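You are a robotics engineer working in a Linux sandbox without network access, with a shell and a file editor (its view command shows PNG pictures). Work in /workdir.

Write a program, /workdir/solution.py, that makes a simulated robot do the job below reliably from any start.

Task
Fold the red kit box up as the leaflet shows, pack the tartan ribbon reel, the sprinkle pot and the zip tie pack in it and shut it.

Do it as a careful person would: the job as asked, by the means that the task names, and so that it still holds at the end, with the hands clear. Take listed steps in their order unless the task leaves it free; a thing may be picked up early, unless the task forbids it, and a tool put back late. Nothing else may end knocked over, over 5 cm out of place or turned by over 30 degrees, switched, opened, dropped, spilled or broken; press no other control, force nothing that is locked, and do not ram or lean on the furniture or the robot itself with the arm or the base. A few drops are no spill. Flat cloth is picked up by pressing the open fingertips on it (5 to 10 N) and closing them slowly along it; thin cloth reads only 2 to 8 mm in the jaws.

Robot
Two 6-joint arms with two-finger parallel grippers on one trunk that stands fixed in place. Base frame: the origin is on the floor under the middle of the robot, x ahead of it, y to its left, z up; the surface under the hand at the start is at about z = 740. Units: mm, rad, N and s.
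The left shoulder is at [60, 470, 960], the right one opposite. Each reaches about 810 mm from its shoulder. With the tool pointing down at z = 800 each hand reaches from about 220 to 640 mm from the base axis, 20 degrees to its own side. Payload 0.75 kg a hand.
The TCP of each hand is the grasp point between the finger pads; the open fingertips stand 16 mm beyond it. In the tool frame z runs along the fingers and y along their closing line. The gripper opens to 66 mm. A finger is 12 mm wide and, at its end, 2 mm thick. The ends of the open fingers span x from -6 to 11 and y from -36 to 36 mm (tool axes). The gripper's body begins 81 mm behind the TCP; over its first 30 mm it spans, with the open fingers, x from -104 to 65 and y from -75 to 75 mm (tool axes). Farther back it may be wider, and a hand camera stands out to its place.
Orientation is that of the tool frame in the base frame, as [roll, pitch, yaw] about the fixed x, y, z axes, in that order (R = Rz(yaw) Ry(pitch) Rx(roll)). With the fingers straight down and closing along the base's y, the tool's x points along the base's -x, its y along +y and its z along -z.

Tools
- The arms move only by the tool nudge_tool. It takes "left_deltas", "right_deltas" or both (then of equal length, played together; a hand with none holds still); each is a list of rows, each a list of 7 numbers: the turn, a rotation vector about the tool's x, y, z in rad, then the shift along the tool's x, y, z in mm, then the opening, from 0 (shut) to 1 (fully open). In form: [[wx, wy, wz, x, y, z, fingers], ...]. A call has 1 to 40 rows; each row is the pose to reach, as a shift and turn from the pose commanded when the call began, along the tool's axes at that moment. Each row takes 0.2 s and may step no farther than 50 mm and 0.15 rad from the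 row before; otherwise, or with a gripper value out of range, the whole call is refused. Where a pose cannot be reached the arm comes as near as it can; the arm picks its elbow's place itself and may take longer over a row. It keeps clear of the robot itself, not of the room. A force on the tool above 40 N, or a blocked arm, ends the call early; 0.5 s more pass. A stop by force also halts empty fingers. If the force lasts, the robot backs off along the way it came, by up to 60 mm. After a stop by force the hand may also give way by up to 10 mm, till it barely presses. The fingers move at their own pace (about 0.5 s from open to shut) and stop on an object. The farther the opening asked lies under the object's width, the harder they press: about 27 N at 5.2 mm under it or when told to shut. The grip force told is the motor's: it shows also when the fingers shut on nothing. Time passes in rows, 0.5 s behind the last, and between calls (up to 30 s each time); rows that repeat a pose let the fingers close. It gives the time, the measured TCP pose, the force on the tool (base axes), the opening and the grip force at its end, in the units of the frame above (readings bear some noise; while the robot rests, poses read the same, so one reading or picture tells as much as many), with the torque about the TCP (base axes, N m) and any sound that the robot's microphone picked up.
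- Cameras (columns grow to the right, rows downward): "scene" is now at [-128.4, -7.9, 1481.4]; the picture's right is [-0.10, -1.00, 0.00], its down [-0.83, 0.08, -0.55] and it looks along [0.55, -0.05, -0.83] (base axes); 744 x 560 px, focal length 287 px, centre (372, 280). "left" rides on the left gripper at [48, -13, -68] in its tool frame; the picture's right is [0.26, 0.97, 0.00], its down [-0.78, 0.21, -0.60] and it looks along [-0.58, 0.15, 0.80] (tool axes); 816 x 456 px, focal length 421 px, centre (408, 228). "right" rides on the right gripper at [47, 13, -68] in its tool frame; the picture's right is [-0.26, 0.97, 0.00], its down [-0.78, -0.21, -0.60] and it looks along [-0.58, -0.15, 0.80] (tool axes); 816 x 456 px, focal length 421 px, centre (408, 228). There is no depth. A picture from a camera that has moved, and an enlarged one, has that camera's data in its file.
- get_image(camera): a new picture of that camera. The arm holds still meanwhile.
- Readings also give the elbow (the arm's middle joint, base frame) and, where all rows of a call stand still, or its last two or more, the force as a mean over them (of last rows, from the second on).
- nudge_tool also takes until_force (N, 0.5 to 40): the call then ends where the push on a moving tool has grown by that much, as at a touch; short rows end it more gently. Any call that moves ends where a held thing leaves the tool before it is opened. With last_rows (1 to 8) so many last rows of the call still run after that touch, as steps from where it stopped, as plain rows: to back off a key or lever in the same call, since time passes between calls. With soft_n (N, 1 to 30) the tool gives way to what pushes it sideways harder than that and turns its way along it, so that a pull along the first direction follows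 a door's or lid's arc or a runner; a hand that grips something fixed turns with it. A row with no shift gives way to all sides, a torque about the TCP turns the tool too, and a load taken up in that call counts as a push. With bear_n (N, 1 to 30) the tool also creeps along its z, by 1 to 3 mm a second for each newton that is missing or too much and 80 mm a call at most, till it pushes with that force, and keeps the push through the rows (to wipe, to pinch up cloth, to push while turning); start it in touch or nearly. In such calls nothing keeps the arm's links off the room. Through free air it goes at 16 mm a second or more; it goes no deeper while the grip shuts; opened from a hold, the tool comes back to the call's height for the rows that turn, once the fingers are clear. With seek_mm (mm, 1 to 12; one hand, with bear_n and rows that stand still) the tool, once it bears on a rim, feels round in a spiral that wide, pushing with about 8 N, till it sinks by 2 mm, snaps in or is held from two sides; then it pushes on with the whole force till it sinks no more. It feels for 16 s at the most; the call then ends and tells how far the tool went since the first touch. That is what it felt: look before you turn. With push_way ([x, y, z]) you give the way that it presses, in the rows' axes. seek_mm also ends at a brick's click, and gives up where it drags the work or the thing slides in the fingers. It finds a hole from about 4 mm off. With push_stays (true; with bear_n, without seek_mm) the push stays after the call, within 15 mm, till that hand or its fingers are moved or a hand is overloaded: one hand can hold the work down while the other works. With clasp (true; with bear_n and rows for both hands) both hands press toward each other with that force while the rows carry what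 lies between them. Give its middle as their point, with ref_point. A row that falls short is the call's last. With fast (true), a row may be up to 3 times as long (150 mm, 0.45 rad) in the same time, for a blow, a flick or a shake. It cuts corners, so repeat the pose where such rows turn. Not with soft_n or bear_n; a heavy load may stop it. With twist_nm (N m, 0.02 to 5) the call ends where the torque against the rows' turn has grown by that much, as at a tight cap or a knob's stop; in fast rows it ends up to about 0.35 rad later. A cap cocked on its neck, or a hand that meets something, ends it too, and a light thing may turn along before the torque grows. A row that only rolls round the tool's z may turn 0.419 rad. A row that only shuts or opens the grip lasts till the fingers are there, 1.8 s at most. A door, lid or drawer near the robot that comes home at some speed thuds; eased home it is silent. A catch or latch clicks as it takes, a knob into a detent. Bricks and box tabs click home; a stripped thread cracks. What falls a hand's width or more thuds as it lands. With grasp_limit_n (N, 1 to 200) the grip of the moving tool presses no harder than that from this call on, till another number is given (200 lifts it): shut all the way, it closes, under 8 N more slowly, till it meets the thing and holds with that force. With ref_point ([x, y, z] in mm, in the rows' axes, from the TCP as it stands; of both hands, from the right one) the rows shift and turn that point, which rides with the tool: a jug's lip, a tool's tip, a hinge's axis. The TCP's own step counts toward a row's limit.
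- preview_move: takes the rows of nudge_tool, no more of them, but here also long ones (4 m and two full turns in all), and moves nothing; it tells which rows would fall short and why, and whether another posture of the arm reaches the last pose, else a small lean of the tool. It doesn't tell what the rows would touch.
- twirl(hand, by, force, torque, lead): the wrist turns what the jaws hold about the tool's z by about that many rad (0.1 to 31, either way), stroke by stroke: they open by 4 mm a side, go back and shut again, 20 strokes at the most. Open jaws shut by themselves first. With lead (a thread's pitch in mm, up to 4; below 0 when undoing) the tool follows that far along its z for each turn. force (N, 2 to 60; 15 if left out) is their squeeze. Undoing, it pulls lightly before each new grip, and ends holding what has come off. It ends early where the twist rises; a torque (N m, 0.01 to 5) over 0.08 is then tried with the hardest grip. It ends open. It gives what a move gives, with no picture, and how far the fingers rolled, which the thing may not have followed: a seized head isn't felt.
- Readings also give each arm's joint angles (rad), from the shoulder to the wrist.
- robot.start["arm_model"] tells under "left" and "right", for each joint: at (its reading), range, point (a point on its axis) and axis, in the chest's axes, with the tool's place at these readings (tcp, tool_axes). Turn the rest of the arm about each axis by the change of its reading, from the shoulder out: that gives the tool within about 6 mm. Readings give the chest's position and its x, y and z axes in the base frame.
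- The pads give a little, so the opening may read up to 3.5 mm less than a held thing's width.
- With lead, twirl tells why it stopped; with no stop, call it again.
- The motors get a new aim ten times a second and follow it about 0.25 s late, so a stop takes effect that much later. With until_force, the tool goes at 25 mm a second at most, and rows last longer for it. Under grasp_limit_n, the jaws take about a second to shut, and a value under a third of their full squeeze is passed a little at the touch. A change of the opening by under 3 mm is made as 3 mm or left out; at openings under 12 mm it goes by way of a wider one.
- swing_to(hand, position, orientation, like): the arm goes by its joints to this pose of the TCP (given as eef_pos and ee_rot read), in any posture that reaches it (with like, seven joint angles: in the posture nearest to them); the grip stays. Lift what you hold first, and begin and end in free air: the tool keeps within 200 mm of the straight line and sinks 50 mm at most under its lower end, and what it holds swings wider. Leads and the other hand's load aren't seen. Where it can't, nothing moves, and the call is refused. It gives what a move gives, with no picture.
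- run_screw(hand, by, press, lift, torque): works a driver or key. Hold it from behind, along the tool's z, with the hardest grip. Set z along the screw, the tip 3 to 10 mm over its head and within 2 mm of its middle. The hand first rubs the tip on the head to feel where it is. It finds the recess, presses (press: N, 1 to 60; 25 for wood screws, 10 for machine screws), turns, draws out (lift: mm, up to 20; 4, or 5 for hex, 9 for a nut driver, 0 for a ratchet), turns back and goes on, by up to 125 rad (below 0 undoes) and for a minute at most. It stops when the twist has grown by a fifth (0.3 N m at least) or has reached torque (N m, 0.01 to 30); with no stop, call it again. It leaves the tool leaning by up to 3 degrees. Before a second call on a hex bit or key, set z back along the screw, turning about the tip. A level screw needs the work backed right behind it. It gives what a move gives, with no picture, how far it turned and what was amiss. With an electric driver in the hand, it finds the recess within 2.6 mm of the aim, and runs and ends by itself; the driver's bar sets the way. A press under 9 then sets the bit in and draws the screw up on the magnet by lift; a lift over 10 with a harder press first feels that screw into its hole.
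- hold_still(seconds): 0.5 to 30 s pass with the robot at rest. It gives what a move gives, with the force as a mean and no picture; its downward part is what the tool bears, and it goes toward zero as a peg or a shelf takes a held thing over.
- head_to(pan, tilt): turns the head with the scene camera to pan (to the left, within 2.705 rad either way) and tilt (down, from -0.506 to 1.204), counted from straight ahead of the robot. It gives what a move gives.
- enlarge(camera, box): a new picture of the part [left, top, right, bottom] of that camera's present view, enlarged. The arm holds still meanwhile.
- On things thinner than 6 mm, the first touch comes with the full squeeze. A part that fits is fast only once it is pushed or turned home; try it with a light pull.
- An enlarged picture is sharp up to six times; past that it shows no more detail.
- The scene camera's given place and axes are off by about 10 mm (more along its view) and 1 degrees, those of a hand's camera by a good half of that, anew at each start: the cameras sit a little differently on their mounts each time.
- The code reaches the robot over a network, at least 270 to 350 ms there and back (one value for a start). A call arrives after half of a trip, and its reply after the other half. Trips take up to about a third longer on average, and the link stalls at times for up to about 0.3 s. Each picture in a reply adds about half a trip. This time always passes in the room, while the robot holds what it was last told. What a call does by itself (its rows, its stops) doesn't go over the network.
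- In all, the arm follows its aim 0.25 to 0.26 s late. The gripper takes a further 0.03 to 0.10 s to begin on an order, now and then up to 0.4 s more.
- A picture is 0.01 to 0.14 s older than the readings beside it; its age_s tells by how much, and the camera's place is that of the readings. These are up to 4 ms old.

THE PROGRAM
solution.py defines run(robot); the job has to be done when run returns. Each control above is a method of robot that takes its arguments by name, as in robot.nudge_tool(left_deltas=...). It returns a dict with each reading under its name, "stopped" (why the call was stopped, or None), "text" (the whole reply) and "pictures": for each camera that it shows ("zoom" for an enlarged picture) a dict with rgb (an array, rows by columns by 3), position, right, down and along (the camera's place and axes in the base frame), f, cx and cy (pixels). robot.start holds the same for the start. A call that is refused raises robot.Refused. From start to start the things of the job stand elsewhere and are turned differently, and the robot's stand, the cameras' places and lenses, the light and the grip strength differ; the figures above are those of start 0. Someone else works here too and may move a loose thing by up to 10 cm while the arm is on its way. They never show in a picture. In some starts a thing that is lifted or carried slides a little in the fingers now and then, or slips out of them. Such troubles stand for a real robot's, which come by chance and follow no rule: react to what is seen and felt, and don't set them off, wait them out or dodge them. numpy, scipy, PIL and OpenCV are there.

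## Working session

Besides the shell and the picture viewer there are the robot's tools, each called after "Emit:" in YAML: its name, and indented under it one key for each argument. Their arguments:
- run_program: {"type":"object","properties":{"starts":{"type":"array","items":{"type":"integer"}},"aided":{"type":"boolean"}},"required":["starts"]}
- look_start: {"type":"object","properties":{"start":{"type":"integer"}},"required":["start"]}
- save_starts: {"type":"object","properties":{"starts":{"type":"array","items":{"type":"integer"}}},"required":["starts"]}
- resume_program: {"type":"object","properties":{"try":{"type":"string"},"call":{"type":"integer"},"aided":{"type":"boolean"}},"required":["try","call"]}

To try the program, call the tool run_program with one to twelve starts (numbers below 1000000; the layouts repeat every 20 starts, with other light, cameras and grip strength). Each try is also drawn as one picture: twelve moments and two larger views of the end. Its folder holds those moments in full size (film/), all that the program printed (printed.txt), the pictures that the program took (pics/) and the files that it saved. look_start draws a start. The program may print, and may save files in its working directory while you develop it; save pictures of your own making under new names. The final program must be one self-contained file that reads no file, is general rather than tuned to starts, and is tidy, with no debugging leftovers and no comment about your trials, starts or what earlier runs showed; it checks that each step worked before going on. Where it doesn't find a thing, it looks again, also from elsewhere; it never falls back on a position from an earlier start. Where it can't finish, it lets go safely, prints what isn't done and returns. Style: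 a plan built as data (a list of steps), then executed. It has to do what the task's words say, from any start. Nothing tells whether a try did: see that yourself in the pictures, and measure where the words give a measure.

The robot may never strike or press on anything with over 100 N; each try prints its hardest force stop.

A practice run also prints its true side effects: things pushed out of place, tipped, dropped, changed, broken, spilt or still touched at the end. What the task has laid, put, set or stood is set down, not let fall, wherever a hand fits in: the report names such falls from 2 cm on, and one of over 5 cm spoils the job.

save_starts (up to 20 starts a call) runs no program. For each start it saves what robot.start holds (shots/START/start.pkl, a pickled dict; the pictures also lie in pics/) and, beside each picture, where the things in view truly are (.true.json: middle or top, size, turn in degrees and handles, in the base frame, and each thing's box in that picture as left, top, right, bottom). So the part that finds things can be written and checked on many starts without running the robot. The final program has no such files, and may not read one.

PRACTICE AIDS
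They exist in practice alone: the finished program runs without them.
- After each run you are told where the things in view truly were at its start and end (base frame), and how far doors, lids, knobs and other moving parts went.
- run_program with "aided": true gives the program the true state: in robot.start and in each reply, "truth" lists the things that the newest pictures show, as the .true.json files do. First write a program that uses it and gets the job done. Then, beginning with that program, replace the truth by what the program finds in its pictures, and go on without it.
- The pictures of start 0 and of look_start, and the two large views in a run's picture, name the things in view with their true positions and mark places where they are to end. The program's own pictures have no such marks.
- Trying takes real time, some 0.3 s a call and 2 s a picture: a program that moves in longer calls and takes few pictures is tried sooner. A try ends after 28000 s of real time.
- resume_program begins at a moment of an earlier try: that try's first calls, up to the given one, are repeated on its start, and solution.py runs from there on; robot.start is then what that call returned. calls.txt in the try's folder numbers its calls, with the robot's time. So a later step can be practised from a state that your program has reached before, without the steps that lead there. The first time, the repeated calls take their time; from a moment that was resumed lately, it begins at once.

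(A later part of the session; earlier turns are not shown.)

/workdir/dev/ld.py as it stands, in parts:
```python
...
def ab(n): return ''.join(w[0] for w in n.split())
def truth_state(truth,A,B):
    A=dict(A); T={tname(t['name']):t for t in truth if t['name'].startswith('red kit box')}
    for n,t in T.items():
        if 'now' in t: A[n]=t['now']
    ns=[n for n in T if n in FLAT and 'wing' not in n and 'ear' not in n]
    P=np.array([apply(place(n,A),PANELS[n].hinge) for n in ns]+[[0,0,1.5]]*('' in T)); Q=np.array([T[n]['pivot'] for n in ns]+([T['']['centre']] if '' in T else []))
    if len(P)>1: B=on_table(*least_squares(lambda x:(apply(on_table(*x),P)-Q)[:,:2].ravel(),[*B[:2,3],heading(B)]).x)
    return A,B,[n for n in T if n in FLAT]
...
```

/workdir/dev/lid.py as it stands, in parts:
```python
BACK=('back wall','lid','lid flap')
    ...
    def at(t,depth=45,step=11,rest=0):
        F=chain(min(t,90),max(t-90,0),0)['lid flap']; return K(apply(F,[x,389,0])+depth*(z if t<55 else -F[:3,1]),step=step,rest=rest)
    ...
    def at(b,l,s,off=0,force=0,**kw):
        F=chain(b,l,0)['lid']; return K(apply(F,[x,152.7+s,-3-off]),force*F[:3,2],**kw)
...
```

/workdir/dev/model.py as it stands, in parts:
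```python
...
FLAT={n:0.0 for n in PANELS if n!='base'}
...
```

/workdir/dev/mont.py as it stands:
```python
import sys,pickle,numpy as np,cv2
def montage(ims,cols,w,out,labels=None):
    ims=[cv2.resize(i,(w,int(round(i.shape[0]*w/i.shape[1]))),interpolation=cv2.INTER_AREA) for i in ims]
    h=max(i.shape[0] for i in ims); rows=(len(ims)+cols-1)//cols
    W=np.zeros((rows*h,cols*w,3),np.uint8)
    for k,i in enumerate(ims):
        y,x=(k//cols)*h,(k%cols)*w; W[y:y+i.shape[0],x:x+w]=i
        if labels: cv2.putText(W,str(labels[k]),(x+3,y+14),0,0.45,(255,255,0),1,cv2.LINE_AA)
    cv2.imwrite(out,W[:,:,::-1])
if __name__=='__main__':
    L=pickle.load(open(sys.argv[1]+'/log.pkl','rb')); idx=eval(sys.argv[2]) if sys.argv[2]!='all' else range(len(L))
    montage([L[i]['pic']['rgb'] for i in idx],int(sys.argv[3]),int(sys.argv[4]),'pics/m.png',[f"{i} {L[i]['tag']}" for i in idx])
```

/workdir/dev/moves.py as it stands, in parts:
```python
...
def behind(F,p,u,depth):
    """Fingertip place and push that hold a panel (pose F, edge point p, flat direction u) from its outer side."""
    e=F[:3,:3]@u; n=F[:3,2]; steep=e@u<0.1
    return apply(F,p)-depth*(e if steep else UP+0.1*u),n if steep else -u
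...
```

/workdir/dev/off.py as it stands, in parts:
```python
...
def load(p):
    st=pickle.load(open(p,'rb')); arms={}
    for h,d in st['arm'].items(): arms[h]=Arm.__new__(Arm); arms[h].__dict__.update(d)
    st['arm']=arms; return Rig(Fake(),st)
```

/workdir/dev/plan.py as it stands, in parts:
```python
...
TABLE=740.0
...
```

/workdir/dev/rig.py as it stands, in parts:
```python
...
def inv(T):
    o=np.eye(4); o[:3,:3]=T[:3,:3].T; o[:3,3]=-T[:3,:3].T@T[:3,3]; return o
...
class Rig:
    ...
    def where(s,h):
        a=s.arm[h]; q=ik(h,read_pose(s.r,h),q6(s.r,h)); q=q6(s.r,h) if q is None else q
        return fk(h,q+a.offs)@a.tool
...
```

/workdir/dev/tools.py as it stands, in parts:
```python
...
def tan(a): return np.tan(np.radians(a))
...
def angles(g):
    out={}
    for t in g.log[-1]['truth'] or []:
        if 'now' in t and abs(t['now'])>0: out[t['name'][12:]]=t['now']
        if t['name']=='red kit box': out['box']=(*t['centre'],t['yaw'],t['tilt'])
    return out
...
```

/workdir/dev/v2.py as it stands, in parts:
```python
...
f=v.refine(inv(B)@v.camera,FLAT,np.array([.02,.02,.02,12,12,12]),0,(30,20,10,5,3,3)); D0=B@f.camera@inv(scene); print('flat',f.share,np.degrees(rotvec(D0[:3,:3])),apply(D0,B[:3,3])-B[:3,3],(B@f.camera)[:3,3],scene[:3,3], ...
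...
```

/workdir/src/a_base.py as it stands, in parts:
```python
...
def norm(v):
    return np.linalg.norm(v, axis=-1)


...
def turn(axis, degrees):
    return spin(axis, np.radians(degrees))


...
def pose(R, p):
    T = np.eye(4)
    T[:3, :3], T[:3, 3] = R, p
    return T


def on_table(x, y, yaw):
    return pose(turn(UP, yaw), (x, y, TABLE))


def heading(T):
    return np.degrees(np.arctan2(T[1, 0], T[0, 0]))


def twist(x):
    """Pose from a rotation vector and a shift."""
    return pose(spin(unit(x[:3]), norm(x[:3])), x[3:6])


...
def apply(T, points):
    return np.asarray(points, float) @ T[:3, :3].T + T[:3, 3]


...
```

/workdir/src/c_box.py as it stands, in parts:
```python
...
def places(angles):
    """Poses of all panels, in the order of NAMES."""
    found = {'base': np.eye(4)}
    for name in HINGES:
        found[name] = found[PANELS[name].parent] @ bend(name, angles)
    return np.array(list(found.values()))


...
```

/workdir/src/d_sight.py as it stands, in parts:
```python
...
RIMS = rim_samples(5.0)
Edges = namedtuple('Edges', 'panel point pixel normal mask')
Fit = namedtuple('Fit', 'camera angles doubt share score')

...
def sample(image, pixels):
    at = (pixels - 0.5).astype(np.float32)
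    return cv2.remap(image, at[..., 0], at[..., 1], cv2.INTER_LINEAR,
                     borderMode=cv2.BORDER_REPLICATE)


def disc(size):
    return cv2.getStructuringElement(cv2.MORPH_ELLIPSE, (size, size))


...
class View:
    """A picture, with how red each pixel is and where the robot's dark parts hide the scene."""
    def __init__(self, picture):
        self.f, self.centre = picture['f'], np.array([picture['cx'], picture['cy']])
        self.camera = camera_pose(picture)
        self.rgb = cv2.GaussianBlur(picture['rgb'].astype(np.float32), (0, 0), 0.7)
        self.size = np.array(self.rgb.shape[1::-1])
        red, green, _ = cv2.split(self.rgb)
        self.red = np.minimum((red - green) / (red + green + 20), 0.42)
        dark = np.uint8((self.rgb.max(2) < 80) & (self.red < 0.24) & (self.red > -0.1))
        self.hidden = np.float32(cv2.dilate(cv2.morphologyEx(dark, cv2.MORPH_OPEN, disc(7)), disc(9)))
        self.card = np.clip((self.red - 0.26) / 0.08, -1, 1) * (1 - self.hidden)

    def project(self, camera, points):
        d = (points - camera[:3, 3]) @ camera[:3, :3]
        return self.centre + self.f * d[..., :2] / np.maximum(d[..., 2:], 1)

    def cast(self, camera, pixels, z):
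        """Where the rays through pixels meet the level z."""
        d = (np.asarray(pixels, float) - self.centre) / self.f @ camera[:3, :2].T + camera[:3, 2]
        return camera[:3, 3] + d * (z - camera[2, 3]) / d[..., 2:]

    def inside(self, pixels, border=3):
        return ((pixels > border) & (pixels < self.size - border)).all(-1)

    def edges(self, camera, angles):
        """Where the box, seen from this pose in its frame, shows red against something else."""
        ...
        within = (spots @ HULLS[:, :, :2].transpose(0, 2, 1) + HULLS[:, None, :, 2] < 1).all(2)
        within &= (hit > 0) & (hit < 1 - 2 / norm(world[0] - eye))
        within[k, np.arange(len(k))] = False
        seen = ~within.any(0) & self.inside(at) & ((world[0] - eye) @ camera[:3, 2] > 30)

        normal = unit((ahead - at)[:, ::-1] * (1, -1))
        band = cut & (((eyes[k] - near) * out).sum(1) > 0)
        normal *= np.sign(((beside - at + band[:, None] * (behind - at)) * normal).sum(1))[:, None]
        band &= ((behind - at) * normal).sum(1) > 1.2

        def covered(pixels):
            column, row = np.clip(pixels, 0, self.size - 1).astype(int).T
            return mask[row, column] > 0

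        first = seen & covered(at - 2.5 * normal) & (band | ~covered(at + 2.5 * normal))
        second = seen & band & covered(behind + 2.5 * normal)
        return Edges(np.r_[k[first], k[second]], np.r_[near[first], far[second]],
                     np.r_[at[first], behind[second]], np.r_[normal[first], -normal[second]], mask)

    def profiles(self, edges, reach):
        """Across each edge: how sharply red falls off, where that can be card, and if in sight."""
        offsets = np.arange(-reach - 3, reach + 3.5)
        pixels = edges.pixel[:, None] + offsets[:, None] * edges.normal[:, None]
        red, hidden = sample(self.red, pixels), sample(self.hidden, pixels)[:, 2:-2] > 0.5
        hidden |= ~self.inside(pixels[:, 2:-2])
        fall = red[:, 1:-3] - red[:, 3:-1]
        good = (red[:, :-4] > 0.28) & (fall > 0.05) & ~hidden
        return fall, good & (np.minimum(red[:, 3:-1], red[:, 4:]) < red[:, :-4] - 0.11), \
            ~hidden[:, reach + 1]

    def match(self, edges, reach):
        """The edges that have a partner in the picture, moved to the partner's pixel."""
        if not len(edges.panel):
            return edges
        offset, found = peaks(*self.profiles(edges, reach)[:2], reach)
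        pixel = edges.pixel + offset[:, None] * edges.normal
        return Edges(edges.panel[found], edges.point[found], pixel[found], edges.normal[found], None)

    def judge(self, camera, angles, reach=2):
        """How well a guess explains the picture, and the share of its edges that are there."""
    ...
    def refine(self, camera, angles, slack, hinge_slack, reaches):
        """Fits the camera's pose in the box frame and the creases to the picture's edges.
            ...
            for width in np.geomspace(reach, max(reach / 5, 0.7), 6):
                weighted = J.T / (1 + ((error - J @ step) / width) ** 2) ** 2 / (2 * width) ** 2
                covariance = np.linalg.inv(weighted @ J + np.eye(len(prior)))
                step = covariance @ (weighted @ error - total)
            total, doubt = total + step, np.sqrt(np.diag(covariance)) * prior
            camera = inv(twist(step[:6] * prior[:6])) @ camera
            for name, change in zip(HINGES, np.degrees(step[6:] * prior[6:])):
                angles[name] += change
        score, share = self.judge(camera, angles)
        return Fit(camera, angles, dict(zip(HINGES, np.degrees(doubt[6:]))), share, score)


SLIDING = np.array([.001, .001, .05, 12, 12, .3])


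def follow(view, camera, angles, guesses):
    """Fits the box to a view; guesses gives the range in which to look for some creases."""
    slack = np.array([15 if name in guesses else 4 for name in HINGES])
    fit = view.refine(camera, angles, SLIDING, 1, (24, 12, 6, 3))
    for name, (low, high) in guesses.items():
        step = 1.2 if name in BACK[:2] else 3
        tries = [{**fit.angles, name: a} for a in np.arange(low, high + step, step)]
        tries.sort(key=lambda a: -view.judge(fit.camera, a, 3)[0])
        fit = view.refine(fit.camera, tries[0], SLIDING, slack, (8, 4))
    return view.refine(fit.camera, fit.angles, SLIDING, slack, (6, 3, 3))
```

View /workdir/pics/m.png

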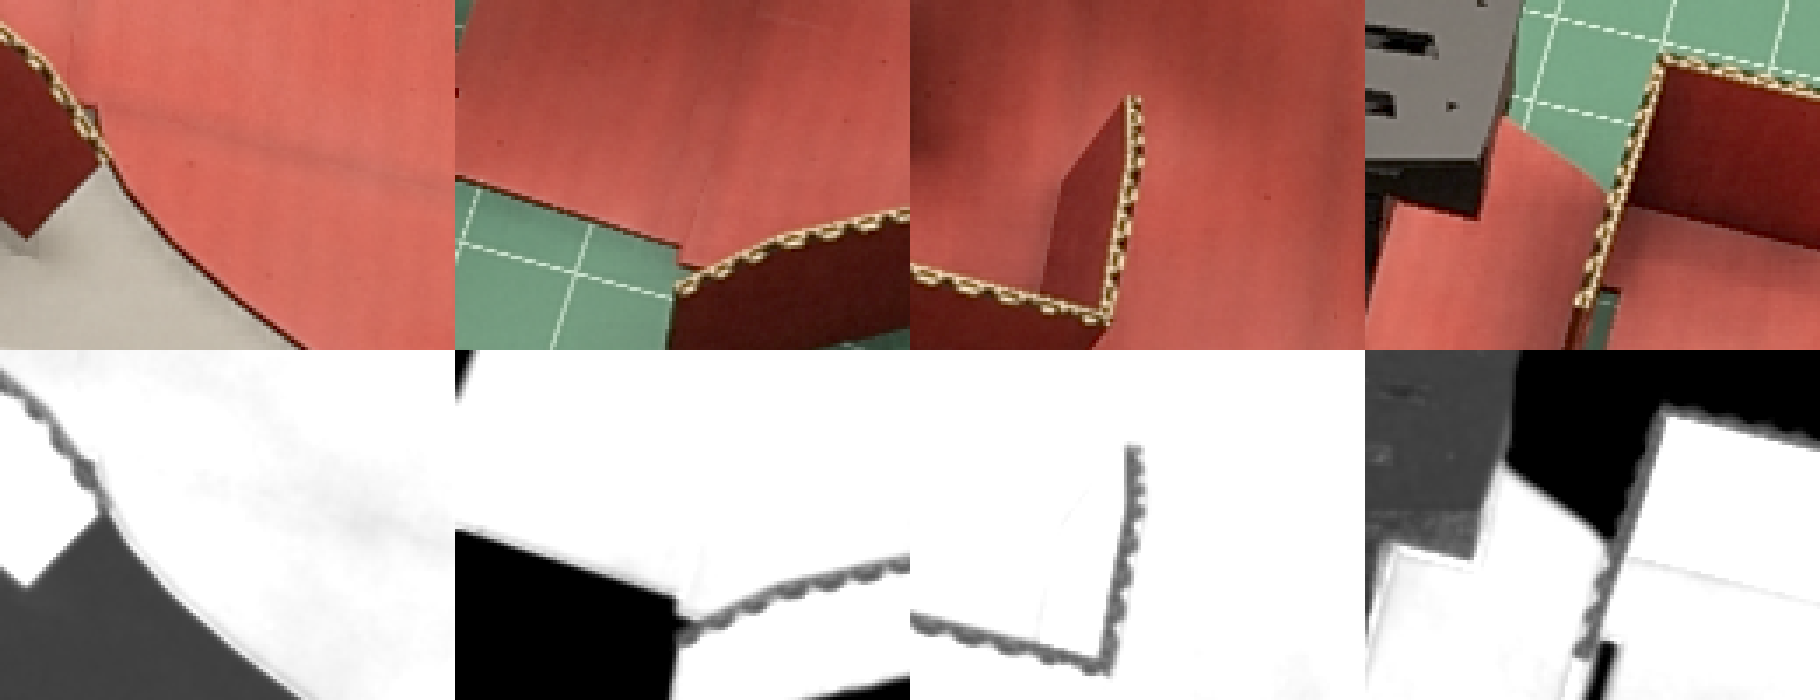

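```bash
cd /workdir && python3 - <<'E'
s=open('src/d_sight.py').read()
s=s.replace("Edges = namedtuple('Edges', 'panel point pixel normal mask')","Edges = namedtuple('Edges', 'panel point pixel normal tan mask')")
s=s.replace("""        self.red = np.minimum((red - green) / (red + green + 20), 0.42)
""","""        self.chroma = red - green
        self.red = np.minimum(self.chroma / (red + green + 20), 0.42)
""")
s=s.replace("""        band &= ((behind - at) * normal).sum(1) > 1.2
""","""        band &= (((behind - at) * normal).sum(1) > 1.2) & ((world[3] - world[0])[:, 2] > 0.45)
""")
s=s.replace("""                     np.r_[at[first], behind[second]], np.r_[normal[first], -normal[second]], mask)""","""                     np.r_[at[first], behind[second]], np.r_[normal[first], -normal[second]],
                     np.r_[band[first], band[second]], mask)""")
s=s.replace("""        fall = red[:, 1:-3] - red[:, 3:-1]
        good = (red[:, :-4] > 0.28) & (fall > 0.05) & ~hidden
        return fall, good & (np.minimum(red[:, 3:-1], red[:, 4:]) < red[:, :-4] - 0.11), \\
            ~hidden[:, reach + 1]
""","""        level = np.where(edges.tan[:, None], red, sample(self.chroma, pixels))
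        fall, inner = level[:, 1:-3] - level[:, 3:-1], level[:, :-4]
        outer = np.minimum(level[:, 3:-1], level[:, 4:]) / np.where(edges.tan, .72, .55)[:, None]
        good = (red[:, :-4] > 0.28) & (fall > inner / 8) & (outer < inner) & ~hidden
        return fall, good, ~hidden[:, reach + 1]
""")
s=s.replace("""        pixel = edges.pixel + offset[:, None] * edges.normal
        return Edges(edges.panel[found], edges.point[found], pixel[found], edges.normal[found], None)
""","""        edges = edges._replace(pixel=edges.pixel + offset[:, None] * edges.normal)
        return Edges(*(column[found] for column in edges[:-1]), edges.mask)
""")
open('src/d_sight.py','w').write(s)
E
python3 dev/v2.py
```

```text
flat 0.9923273657289002 [-0.01 -0.01 -0.07] [ 0.37  0.46 -0.04] [-137.82   19.94 1482.41] [-138.22   18.77 1482.56] [-143.3   20.5 1470.2]
[-0.32  0.5 ] 1.543425068338168 0.4636404105826788
[0.04 0.04] -0.14335616797661407 0.4454174298268755
[-0.03  0.01] -0.05867291457629074 0.43500265219296047
bw3loD:1.1(58) fw0loL:-0.6(56) fw3hiL:-2.5(41) iw3loD:1.9(41) iw3loL:0.2(129) iw3loU:0.3(41) l0hiR:-0.4(101) l0hiU:-0.4(42) lbe3hiR:-0.1(77) ls3hiU:-0.1(246) lw3hiU:-0.1(86) lw3loU:0.2(156) rbe0hiL:0.2(90) rbe3hiR:0.1(78) rfe0hiU:-1.1(48) rfe0loD:0.5(46) rfe3hiD:-0.0(43) rs0hiU:-0.4(568) rs0loD:-0.2(474) rs3hiD:-0.3(545) rw0hiU:-0.5(46) rw3hiD:-0.3(44) rw3loD:1.1(179) wt0hiL:0.2(164)
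```

```bash
cd /workdir && python3 - <<'E'
s=open('src/d_sight.py').read()
s=s.replace("""        band &= (((behind - at) * normal).sum(1) > 1.2) & ((world[3] - world[0])[:, 2] > 0.45)
""","""        width = band * ((behind - at) * normal).sum(1)
        band &= (width > 1.2) & ((world[3] - world[0])[:, 2] > 0.45)
        blurred = np.where(band | (width <= 0), 0, 1.5 / np.maximum(width, 2.5))[:, None]
        near, at = near + blurred * (far - near), at + blurred * (behind - at)
""")
open('src/d_sight.py','w').write(s)
s=open('dev/v2.py').read()
s=s.replace("S=scene\n","S=on_table(374,-83,180)@f.camera\n")
open('dev/v2.py','w').write(s)
E
python3 dev/v2.py
```

```text
flat 0.9894736842105263 [ 0.03 -0.24 -0.04] [-0.25  0.44  0.11] [-141.52   19.26 1480.52] [-138.22   18.77 1482.56] [-143.3   20.5 1470.2]
[-0.34  0.31] 1.1472124327712523 0.3752520986159182
[0.01 0.05] -0.19907354704918898 0.33214252583367326
[0.   0.01] -0.035741077561873114 0.32398739736833415
bw1loD:0.2(60) iw1loD:0.5(41) iw3loL:0.2(128) iw3loU:0.6(41) l0hiR:-0.3(101) l0hiU:-0.4(43) lbe3hiR:0.1(77) ls3hiU:-0.1(245) lw3hiU:-0.1(78) lw3loU:0.1(155) rbe0hiL:0.1(90) rbe3hiR:0.0(78) rfe0hiU:-1.0(48) rfe0loD:0.3(46) rfe3hiD:-0.1(43) rs0hiU:-0.6(569) rs0loD:-0.2(462) rs3hiD:-0.2(543) rw0hiU:-0.5(47) rw1loD:0.3(179) rw3hiD:-0.3(45) wt0hiL:0.1(182)
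```

```bash
cd /workdir && cat > dev/v1.py <<'E'
exec(open('/workdir/dev/ld.py').read())
e=pickle.load(open('runs/011_start14/log.pkl','rb'))[0]; v=View(e['pic']); B=on_table(374,-83,180)
scene=B@v.refine(inv(B)@v.camera,FLAT,np.array([.02,.02,.02,12,12,12]),0,(30,20,10,5,3,3)).camera
A=dict(FLAT); rng=np.random.default_rng(0); prev=dict(A); E=[]
for run in('056','058','061','063'):
  for k,e in enumerate(pickle.load(open(f'runs/{run}_start14/log.pkl','rb'))):
    A,B,seen=truth_state(e['truth'],A,B); v=View(e['pic']); t=time.time()
    G={n:(A[n]-rng.uniform(10,40),A[n]+rng.uniform(10,40)) for n in HINGES if abs(A[n]-prev[n])>4 and k+len(E)>0}; A0={**A,**{n:np.mean(r) for n,r in G.items()}}; prev=dict(A)
    f=follow(v,inv(B@twist(np.r_[0,0,rng.normal(0,.02),rng.normal(0,5,2),0]))@scene,A0,G); t=time.time()-t; D=inv(B)@scene@inv(f.camera); E.append([*D[:2,3],heading(D),t])
    bad=' '.join('%s %.0f>%.0f~%.1f'%(ab(n),A[n],f.angles[n],f.doubt[n]) for n in seen if abs(f.angles[n]-A[n])>2.5)
    if bad or norm(D[:2,3])>2 or f.share<.8: print(run,k,e['tag'],D[:2,3].round(1),round(f.share,2),[ab(n) for n in G],bad)
print(np.median(E,0),np.max(E,0))
E
python3 dev/v1.py
```

```text
056 0 dragged [ 1.1 -0.2] 0.54 [] 
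056 1   deep [-0.9 -0.5] 0.99 ['rs', 'rfe', 'rbe', 'ls', 'lfe', 'lbe'] lbe -77>-88~15.0 ls 161>212~10.9 lfe -78>-88~15.0
056 2 left side [-0.9 -0.5] 0.99 ['ls', 'lfe', 'lbe'] lfe -44>-55~15.0
056 3   deep [-0.9 -0.4] 0.96 ['ls', 'lbe'] lbe 148>140~15.0 ls 91>124~15.0
056 5   deep [-0.4 -0.4] 0.92 ['lfe'] lfe 150>130~15.0
056 7   deep [-0.6 -0.4] 0.98 ['rbe'] rbe 149>176~0.9
056 13 front up [-0.6  0.1] 0.91 ['fw', 'wt'] rbe 87>90~1.9
056 14  [-0.9  0.4] 0.87 ['fw', 'wt', 'iw', 'rfe'] wt 84>145~12.1 iw 10>-3~15.0 fw 86>83~0.8 rbe 87>90~2.3 rfe 91>86~15.0
056 15  [-1.   0.2] 0.86 ['wt', 'iw'] wt 89>128~12.0 iw 35>56~15.0 fw 86>84~0.8 rbe 87>90~2.3
056 16  [-0.9  0.3] 0.88 ['wt', 'iw'] iw 41>23~15.0 wt 97>126~12.7 fw 88>86~0.9 rbe 87>90~2.3
056 17  [-0.9 -0.2] 0.96 ['iw'] iw 50>25~15.0
056 19  [-1.2 -0. ] 0.95 ['iw'] iw 63>87~15.0
056 20  [-0.7  0.6] 0.98 ['wt', 'iw'] wt 71>83~14.8 rbe 87>91~2.2
056 21  [-0.9  0.3] 0.98 ['iw'] iw 111>83~15.0 rbe 87>90~2.2
056 22 tucked [-0.7  0.1] 0.78 ['fw', 'wt', 'iw'] wt 56>36~3.6 rbe 87>90~2.1
058 0  [-0.9  1. ] 0.97 ['fw', 'wt', 'iw'] iw 107>111~10.4 rbe 87>92~2.0
058 1  [-0.9  0.4] 0.98 ['wt', 'iw'] iw 102>107~15.0 rbe 87>91~2.2
061 5 7 [-0.9  5.4] 0.92 ['l'] l 30>50~3.7 lw 0>6~2.2
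061 9 15 [-1.3  2.3] 0.96 ['bw', 'f'] fw 90>86~0.7 l 43>39~0.8 bw 76>81~0.8
061 10 raised [-1.  -0.3] 0.94 ['bw', 'l', 'f'] f 1>-11~15.0 l 20>22~1.5
061 13 10 [-1.  -1.1] 0.95 ['rw'] rw 105>107~1.4
061 14 13 [-1.1  0.4] 0.93 ['l', 'f', 'rw'] rw 141>135~15.0 f -21>-45~15.0
061 15 right wing [-1.  -0.1] 0.95 ['l', 'f', 'rw'] f -8>-25~15.0
061 19 13 [-1.   1.2] 0.94 ['l', 'f', 'lw'] lw 140>129~1.0 f -22>-53~15.0
061 20 left wing [-0.9  0.7] 0.95 ['f', 'lw'] f -9>-33~15.0
063 0 deep [-1.2  0.9] 0.86 ['f', 'rw'] rw 150>158~15.0 f -37>-72~15.0 l 12>10~2.5
063 1 back [-1.2  1.5] 0.9 ['l', 'f', 'rw'] rw 143>149~15.0 f -19>-59~15.0
063 2 back [-1.1  0.6] 0.89 ['rw'] rw 128>144~15.0
063 3 back [-1.2  1.4] 0.91 ['rw'] rw 112>115~1.7
063 5 deep [-1.   2.8] 0.95 ['l', 'f', 'lw'] lw 150>182~9.7 f -36>-61~15.0
063 6 back [-1. -3.] 0.96 ['l', 'f'] f -28>-59~15.0 l 25>27~1.0
063 7 back [-0.9 -1.3] 0.93 ['l', 'f', 'lw'] f -18>-40~15.0
063 8 back [-1.   0.7] 0.96 ['l', 'lw'] l 11>14~1.2
063 10 deep [-0.9 -1.7] 0.95 ['f'] f 104>65~15.0
063 11 flap [-0.9 -1.1] 0.96 ['f'] f 54>21~15.0
063 12 6 [-1.  -6.1] 0.37 ['l'] l 28>53~2.6
063 14 11 [-1.   0.3] 0.98 ['l'] f 53>57~1.8
063 16 flap pushed [-0.8  0.5] 0.93 ['f'] f 103>120~15.0
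063 17 down [-1.3  0.5] 0.96 ['l', 'f'] f 121>86~15.0
063 18 out [-0.9  3. ] 0.95 ['l', 'f'] bw 88>91~0.5 fw 90>85~0.5 f 85>70~1.9
[-0.92 -0.12 -0.41  0.14] [ 1.05  5.37 -0.03  0.51]
```

```bash
cd /workdir
cat > dev/v4.py <<'E'
exec(open('/workdir/dev/ld.py').read())
ims=[]
for s in range(20):
    st=pickle.load(open(f'shots/{s}/start.pkl','rb')); v=View(st['pictures']['scene'])
    gx,gy=np.mgrid[900:150:-3.6,560:-850:-3.6]; ims.append(np.uint8(sample(v.rgb,v.project(v.camera,np.dstack([gx,gy,gx*0+740])))))
montage(ims,5,392,'pics/m.png',list(range(20)))
E
python3 dev/v4.py; ls shots | tr '\n' ' '
```

```text
0 1 10 11 12 13 14 15 16 17 18 19 2 3 4 5 6 7 8 9 
```

View /workdir/pics/m.png

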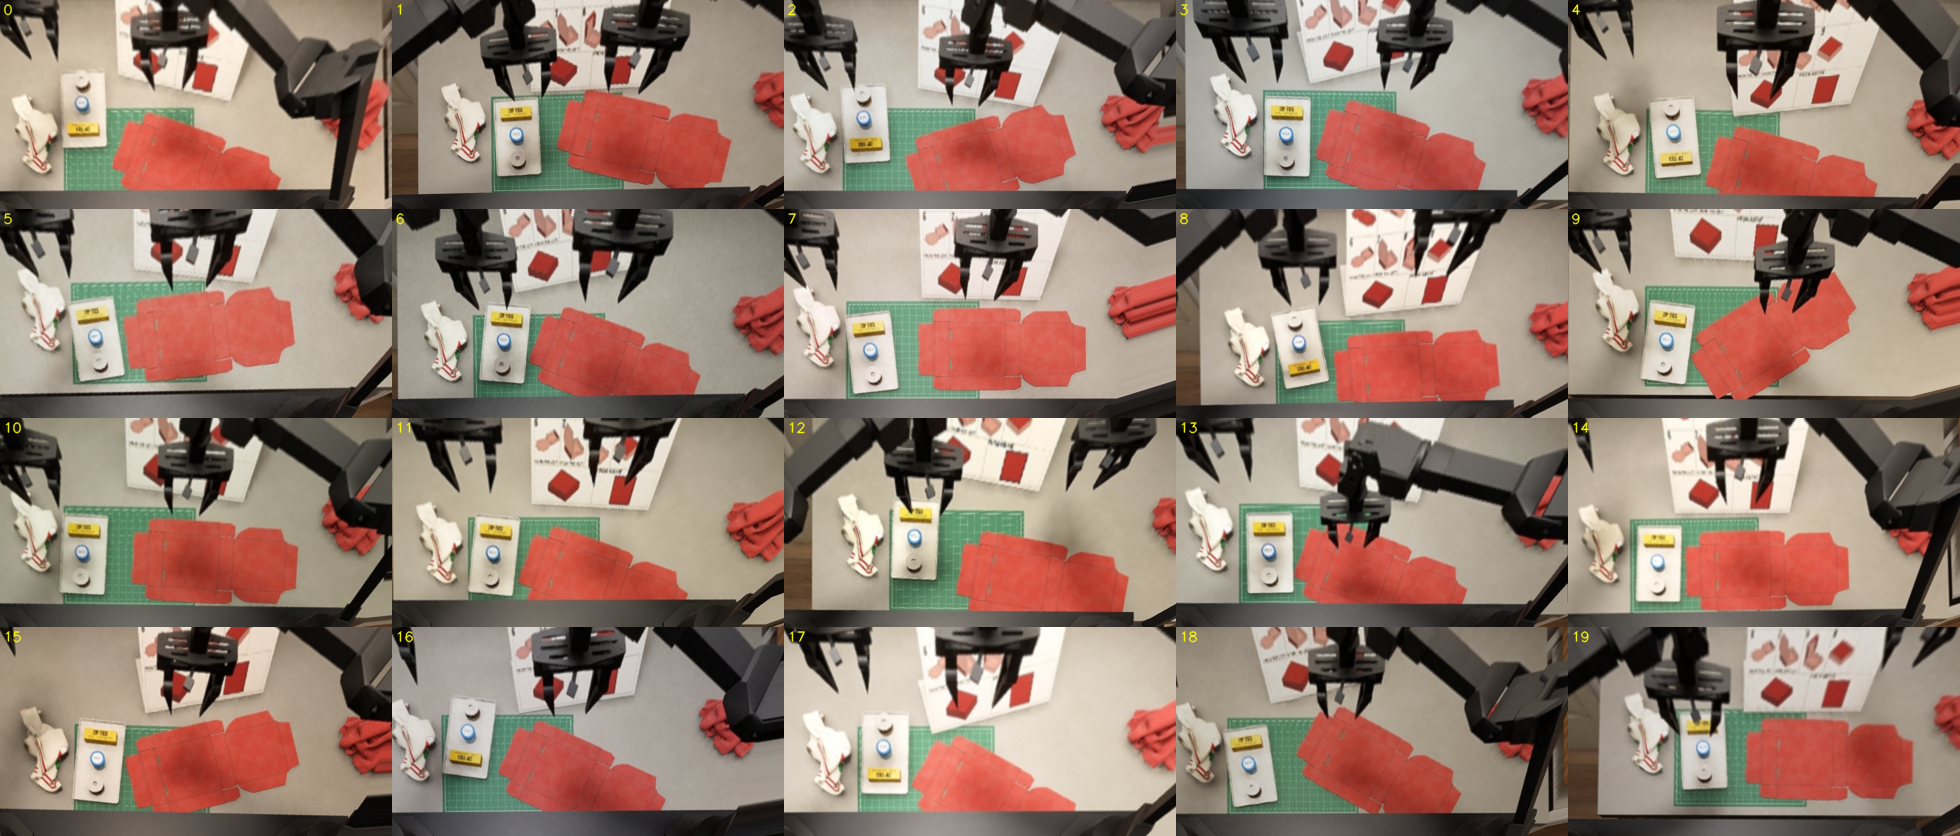

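```bash
cd /workdir && df -h . | tail -1 && python3 - <<'E'
s=open('src/d_sight.py').read()
i=s.index("SLIDING = np.array")
s=s[:i]+'''SLIDING = np.array([.001, .001, .05, 12, 12, .3])
PLAN_X, PLAN_Y = np.mgrid[40:860:5.0, -880:640:5.0]


def plan_view(view, image):
    """An image laid out on the table's plane, on the grid PLAN_X, PLAN_Y."""
    pixels = view.project(view.camera, np.dstack([PLAN_X, PLAN_Y, np.full_like(PLAN_X, TABLE)]))
    return sample(image, pixels) * view.inside(pixels)


def follow(view, camera, angles, guesses):
    """Fits the box to a view; guesses gives the range in which to look for some creases."""
    slack = np.array([15 if name in guesses else 0.7 for name in HINGES])
    fit = view.refine(camera, angles, SLIDING, 0.7, (24, 12, 6, 3))
    for name, (low, high) in guesses.items():
        step = 1.2 if name in BACK[:2] else 3
        tries = [{**fit.angles, name: a} for a in np.arange(low, high + step, step)]
        best = max(tries, key=lambda guess: view.judge(fit.camera, guess, 3)[0])
        fit = view.refine(fit.camera, best, SLIDING, slack, (8, 4))
    return view.refine(fit.camera, fit.angles, SLIDING, slack, (6, 3, 3))


def search(view, angles, near, yaws):
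    """The likeliest places of the box on the whole table; near is where it last was."""
    seen, found = np.float32(plan_view(view, view.card)), []
    for yaw in yaws:
        B, shape = on_table(*near, yaw), np.zeros((181, 181), np.uint8)
        for name, F in zip(NAMES, places(angles)):
            pixels = view.project(view.camera, apply(B @ F, CORNERS[name]))
            cells = (view.cast(view.camera, pixels, TABLE)[:, :2] - near) / 5 + 90
            cv2.fillPoly(shape, [np.int32(cells[:, ::-1] * 8)], 1, shift=3)
        template = np.float32(shape * 2.0 - cv2.dilate(shape, disc(7)))
        scores = cv2.matchTemplate(np.pad(seen, 90), template, cv2.TM_CCORR)
        cell = np.unravel_index(scores.argmax(), scores.shape)
        found.append((scores[cell], PLAN_X[cell], PLAN_Y[cell], yaw))
    return [on_table(*spot[1:]) for spot in sorted(found, reverse=True)[:3]]


'''
s=s.replace("Fit = namedtuple('Fit', 'camera angles doubt share score')","Fit = namedtuple('Fit', 'camera angles seen share score')")
s=s.replace("""        score, share = self.judge(camera, angles)
        return Fit(camera, angles, dict(zip(HINGES, np.degrees(doubt[6:]))), share, score)
""","""        score, share = self.judge(camera, angles)
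        edges = self.edges(camera, angles)
        support = CARRIED[self.match(edges, 2).panel].sum(0) / (CARRIED[edges.panel].sum(0) + 4)
        seen = {name for name, d, s in zip(HINGES, np.degrees(doubt[6:]), support)
                if d < 3 and s > 0.35}
        return Fit(camera, angles, seen, share, score)
""")
open('src/d_sight.py','w').write(s)
E
cat > src/e_table.py <<'E'
# ---------------------------------------------------------------------------- seeing the table

Block = namedtuple('Block', 'pose low high')
PLATFORM = Block(np.eye(4), (-400, -700, 765), (176, 700, 833))
LEAFLET = Block(pose(turn(Y, 20) @ turn(Y, -90), (0, 0, 0)), (0, -210, -70), (297, 210, 0))
TRAY = Block(pose(np.eye(3), (0, 0, 12)), (-140, -80, -12), (140, 80, 0))


def find_bright(view, block, xs, ys):
    """Finds a thing whose face at z = 0 is a bright rectangle; gives it placed, and a merit."""
    low, high = np.array(block.low[:2], float), np.array(block.high[:2], float)
    t = np.linspace(0.08, 0.92, 10)
    rim = np.r_[np.c_[t, 0 * t], np.c_[t, 0 * t + 1], np.c_[0 * t, t], np.c_[0 * t + 1, t]]
    out = np.c_[np.repeat([(0, -1), (0, 1), (-1, 0), (1, 0)], len(t), 0), np.zeros(len(rim))]
    rim = np.c_[low + rim * (high - low), np.zeros(len(rim))]
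    light = np.log(view.rgb.min(2) + 10)
    best, spans = None, [np.arange(*xs, 7.0), np.arange(*ys, 7.0), np.arange(-30, 31, 3.0)]
    for width in (6, 3):
        x, y = (grid.ravel() for grid in np.meshgrid(*spans[:2]))
        found = []
        for yaw in spans[2]:
            points = apply(on_table(0, 0, yaw) @ block.pose, [rim - width * out, rim + width * out])
            pixels = view.project(view.camera, points[:, None] + np.c_[x, y, 0 * x][:, None])
            step = np.clip(sample(light, pixels[0]) - sample(light, pixels[1]), -0.05, 0.12) / 0.12
            step *= np.where(sample(view.hidden, pixels[1]) > 0, 0.3, view.inside(pixels[0]))
            merit = step.mean(1)
            found.append((merit.max(), x[merit.argmax()], y[merit.argmax()], yaw))
        merit, *best = max(found)
        spans = [middle + np.arange(-6, 7) * step for middle, step in zip(best, (1.5, 1.5, 0.5))]
    return block._replace(pose=on_table(*best) @ block.pose), merit


E
cat > dev/v4.py <<'E'
exec(open('/workdir/dev/ld.py').read())
ims=[]
for s in range(20):
    st=pickle.load(open(f'shots/{s}/start.pkl','rb')); v=View(st['pictures']['scene']); t=time.time()
    J=json.load(open(glob.glob(f'shots/{s}/pics/*scene.true.json')[0])); J={t['name']:t for t in (J if isinstance(J,list) else J['things'])}
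    if s==4: print(J['leaflet'],J['trims tray'])
    B=search(v,FLAT,(400,-100),range(0,360,5))[0]; t1=time.time()
    L,ml=find_bright(v,LEAFLET,(430,760),(-450,200)); T,mt=find_bright(v,TRAY,(280,620),(-50,450))
    b=J['red kit box']; tr=J['trims tray']
    print(s,(B[:2,3]-b['centre'][:2]).round(),round((heading(B)-b['yaw']+180)%360-180),'tray',(T.pose[:2,3]-tr['centre'][:2]).round(),round((heading(T.pose)-tr['yaw'])%180-90),round(mt,2),'leaf',L.pose[:2,3].round(),round(np.degrees(np.arctan2(-L.pose[0,1],L.pose[1,1]))),round(ml,2),'%.1f %.1f'%(t1-t,time.time()-t1))
    im=np.uint8(v.rgb).copy()
    for b in(L,T): cv2.polylines(im,[np.int32(v.project(v.camera,apply(b.pose,[(b.low[0],b.low[1],0),(b.high[0],b.low[1],0),(b.high[0],b.high[1],0),(b.low[0],b.high[1],0)])))],True,(0,0,255),1)
    ims.append(im[70:340,190:550])
montage(ims,5,360,'pics/m.png',list(range(20)))
E
python3 dev/v4.py
```

```text
/dev/vda        252G  2.9G   79G   4% /
0 [-6. -1.] 0 tray [-16.  -2.] 0 0.84 leaf [588. -59.] -14 0.58 0.1 0.8
1 [  0. -30.] 0 tray [-16. -26.] 2 0.92 leaf [ 586. -136.] 1 0.44 0.1 0.8
2 [-3. 15.] -2 tray [-12.  16.] 1 0.88 leaf [ 569. -132.] -8 0.64 0.1 0.7
3 [ 2. 12.] 2 tray [ 2. 12.] 2 1.0 leaf [ 662. -120.] 14 0.54 0.1 0.7
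{'name': 'leaflet', 'centre': [622.0, -226.0, 873.0], 'size': [420.0, 193.0, 265.0], 'yaw': -83.0, 'tilt': 0, 'foot_top_z': [740.0, 1005.0], 'box': [397, 33, 603, 181]} {'name': 'trims tray', 'centre': [417.0, 180.0, 746.0], 'size': [160.0, 280.0, 12.0], 'yaw': 96.0, 'tilt': 0, 'foot_top_z': [740.0, 752.0], 'box': [278, 156, 348, 253]}
4 [-20.  -5.] -1 tray [-14.  -8.] -1 0.93 leaf [ 506. -240.] 6 0.5 0.1 0.7
5 [16. 13.] -1 tray [ 3. 13.] 2 0.99 leaf [ 659. -134.] -6 0.65 0.1 0.7
6 [  5. -17.] 1 tray [ -1. -15.] 2 0.89 leaf [647. -89.] 12 0.54 0.1 0.8
7 [-5.  1.] 0 tray [-2.  2.] 0 1.0 leaf [ 578. -145.] 0 0.61 0.1 0.8
8 [-17.  30.] 2 tray [-24.  22.] 1 0.87 leaf [ 540. -253.] 6 0.63 0.1 0.8
9 [-2. -3.] -2 tray [1. 0.] 0 1.0 leaf [733. -38.] -2 0.67 0.1 0.7
10 [5. 2.] -2 tray [12. -2.] 0 1.0 leaf [ 642. -108.] -7 0.69 0.1 0.7
11 [21.  4.] -1 tray [22.  2.] -1 0.83 leaf [ 584. -148.] -4 0.71 0.1 0.7
12 [-6. -5.] 0 tray [-11.  -0.] 0 0.88 leaf [ 705. -155.] -11 0.64 0.1 0.8
13 [14. -3.] 0 tray [10. -3.] 0 1.0 leaf [646. -94.] -8 0.66 0.1 0.8
14 [-19.  18.] 0 tray [-19.   6.] 2 0.97 leaf [574. -37.] 6 0.47 0.1 0.8
15 [15. -2.] 0 tray [14.  2.] 0 1.0 leaf [ 629. -169.] 9 0.56 0.1 0.7
16 [12.  0.] 0 tray [12. -2.] 0 0.89 leaf [ 628. -100.] 8 0.65 0.1 0.8
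17 [28.  0.] 4 tray [10.  7.] 2 0.96 leaf [ 572. -167.] 15 0.58 0.1 0.9
18 [ 4. -2.] -1 tray [  4. -10.] 0 1.0 leaf [680.  13.] 16 0.62 0.1 0.8
19 [-19.  -3.] 1 tray [-16.  -0.] 0 0.81 leaf [ 602. -280.] 0 0.74 0.1 0.8
```

View /workdir/pics/m.png

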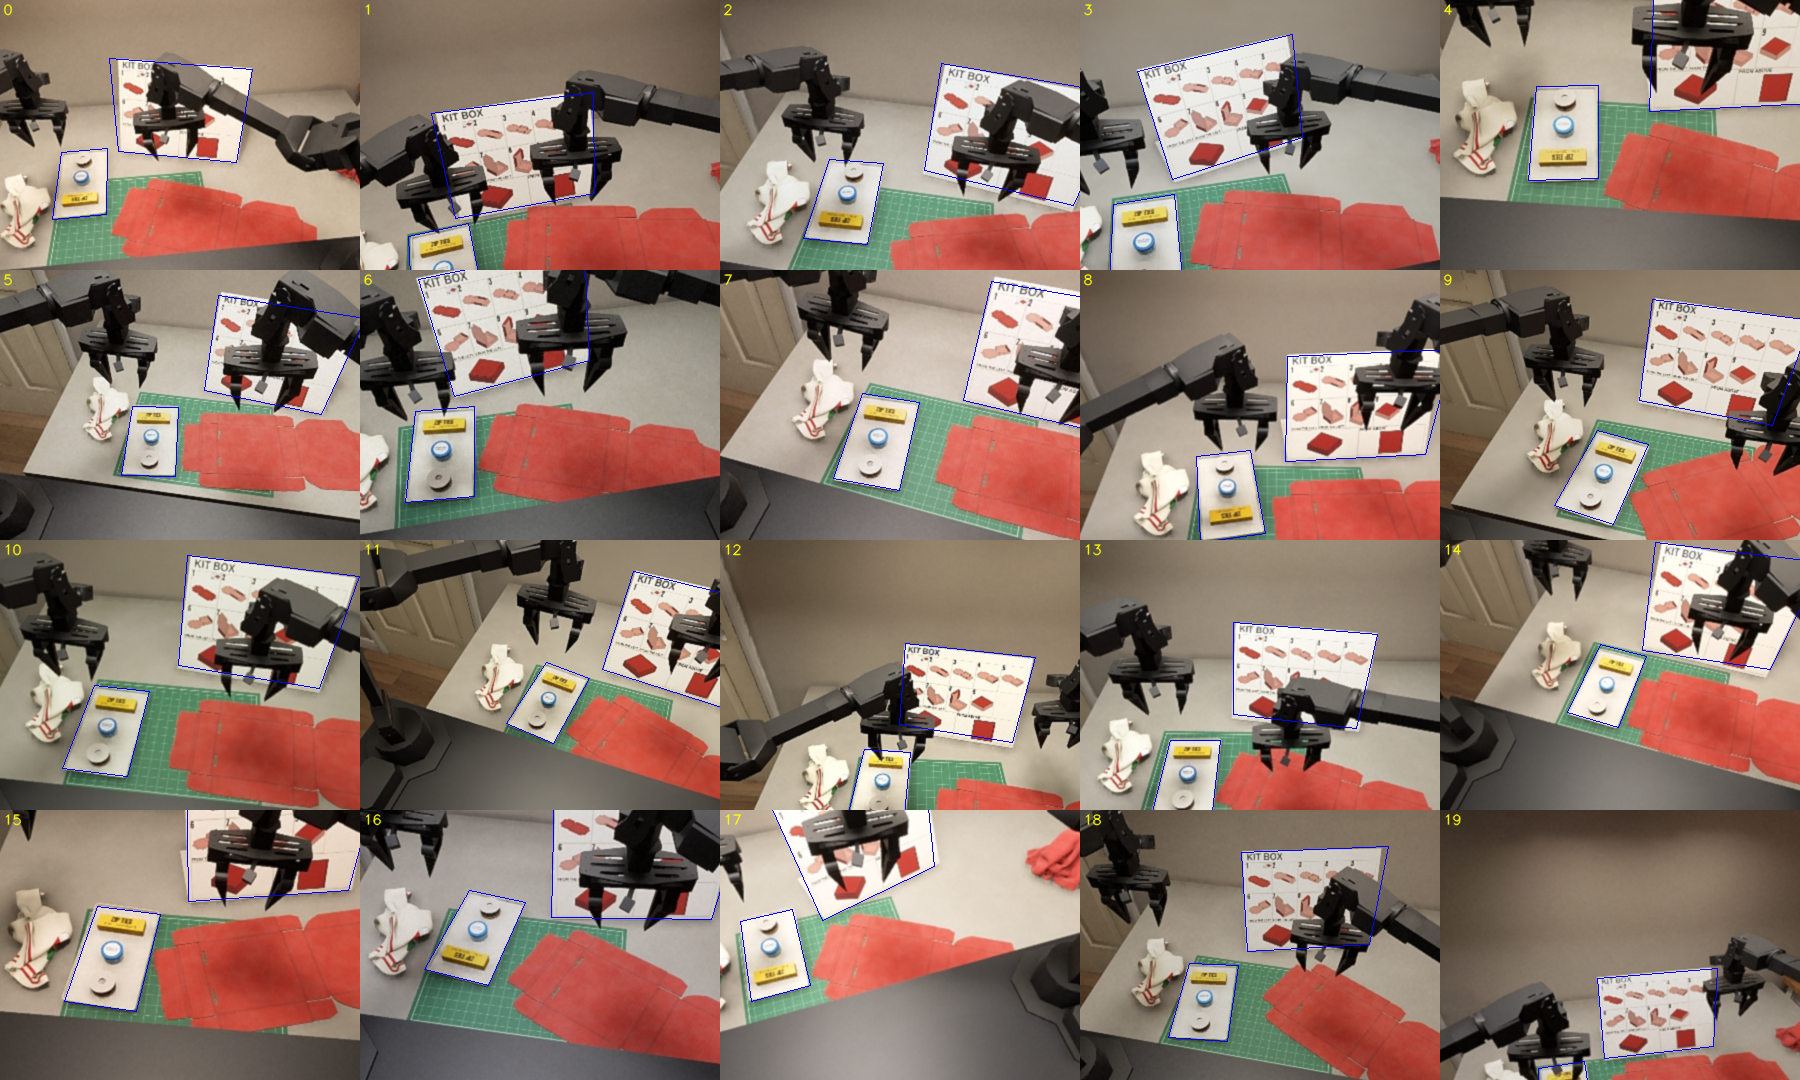

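```bash
cd /workdir && cat > dev/v5.py <<'E'
exec(open('/workdir/dev/ld.py').read())
V=[View(pickle.load(open(f'shots/{s}/start.pkl','rb'))['pictures']['scene']) for s in(3,8,9,10,12,13,18,19)]
L0=[find_bright(v,LEAFLET,(430,760),(-450,200))[0].pose[:2,3] for v in V]
for lean,l in((15,280),(15,297),(20,280),(20,297),(23,290),(27,297),(27,310)):
    b=Block(pose(turn(Y,lean)@turn(Y,-90),(0,0,0)),(0,-210,-70),(l,210,0))
    R=[find_bright(v,b,(p[0]-40,p[0]+40),(p[1]-30,p[1]+30)) for v,p in zip(V,L0)]; print(lean,l,np.mean([r[1] for r in R]).round(3),R[-1][0].pose[:2,3])
E
python3 dev/v5.py
```

```text
15 280 0.525 [ 593.  -274.5]
15 297 0.566 [ 593.5 -276. ]
20 280 0.591 [ 599.5 -276. ]
20 297 0.649 [ 603.  -278.5]
23 290 0.599 [ 614.5 -279. ]
27 297 0.714 [ 597.5 -277.5]
27 310 0.659 [ 590.5 -277.5]
```

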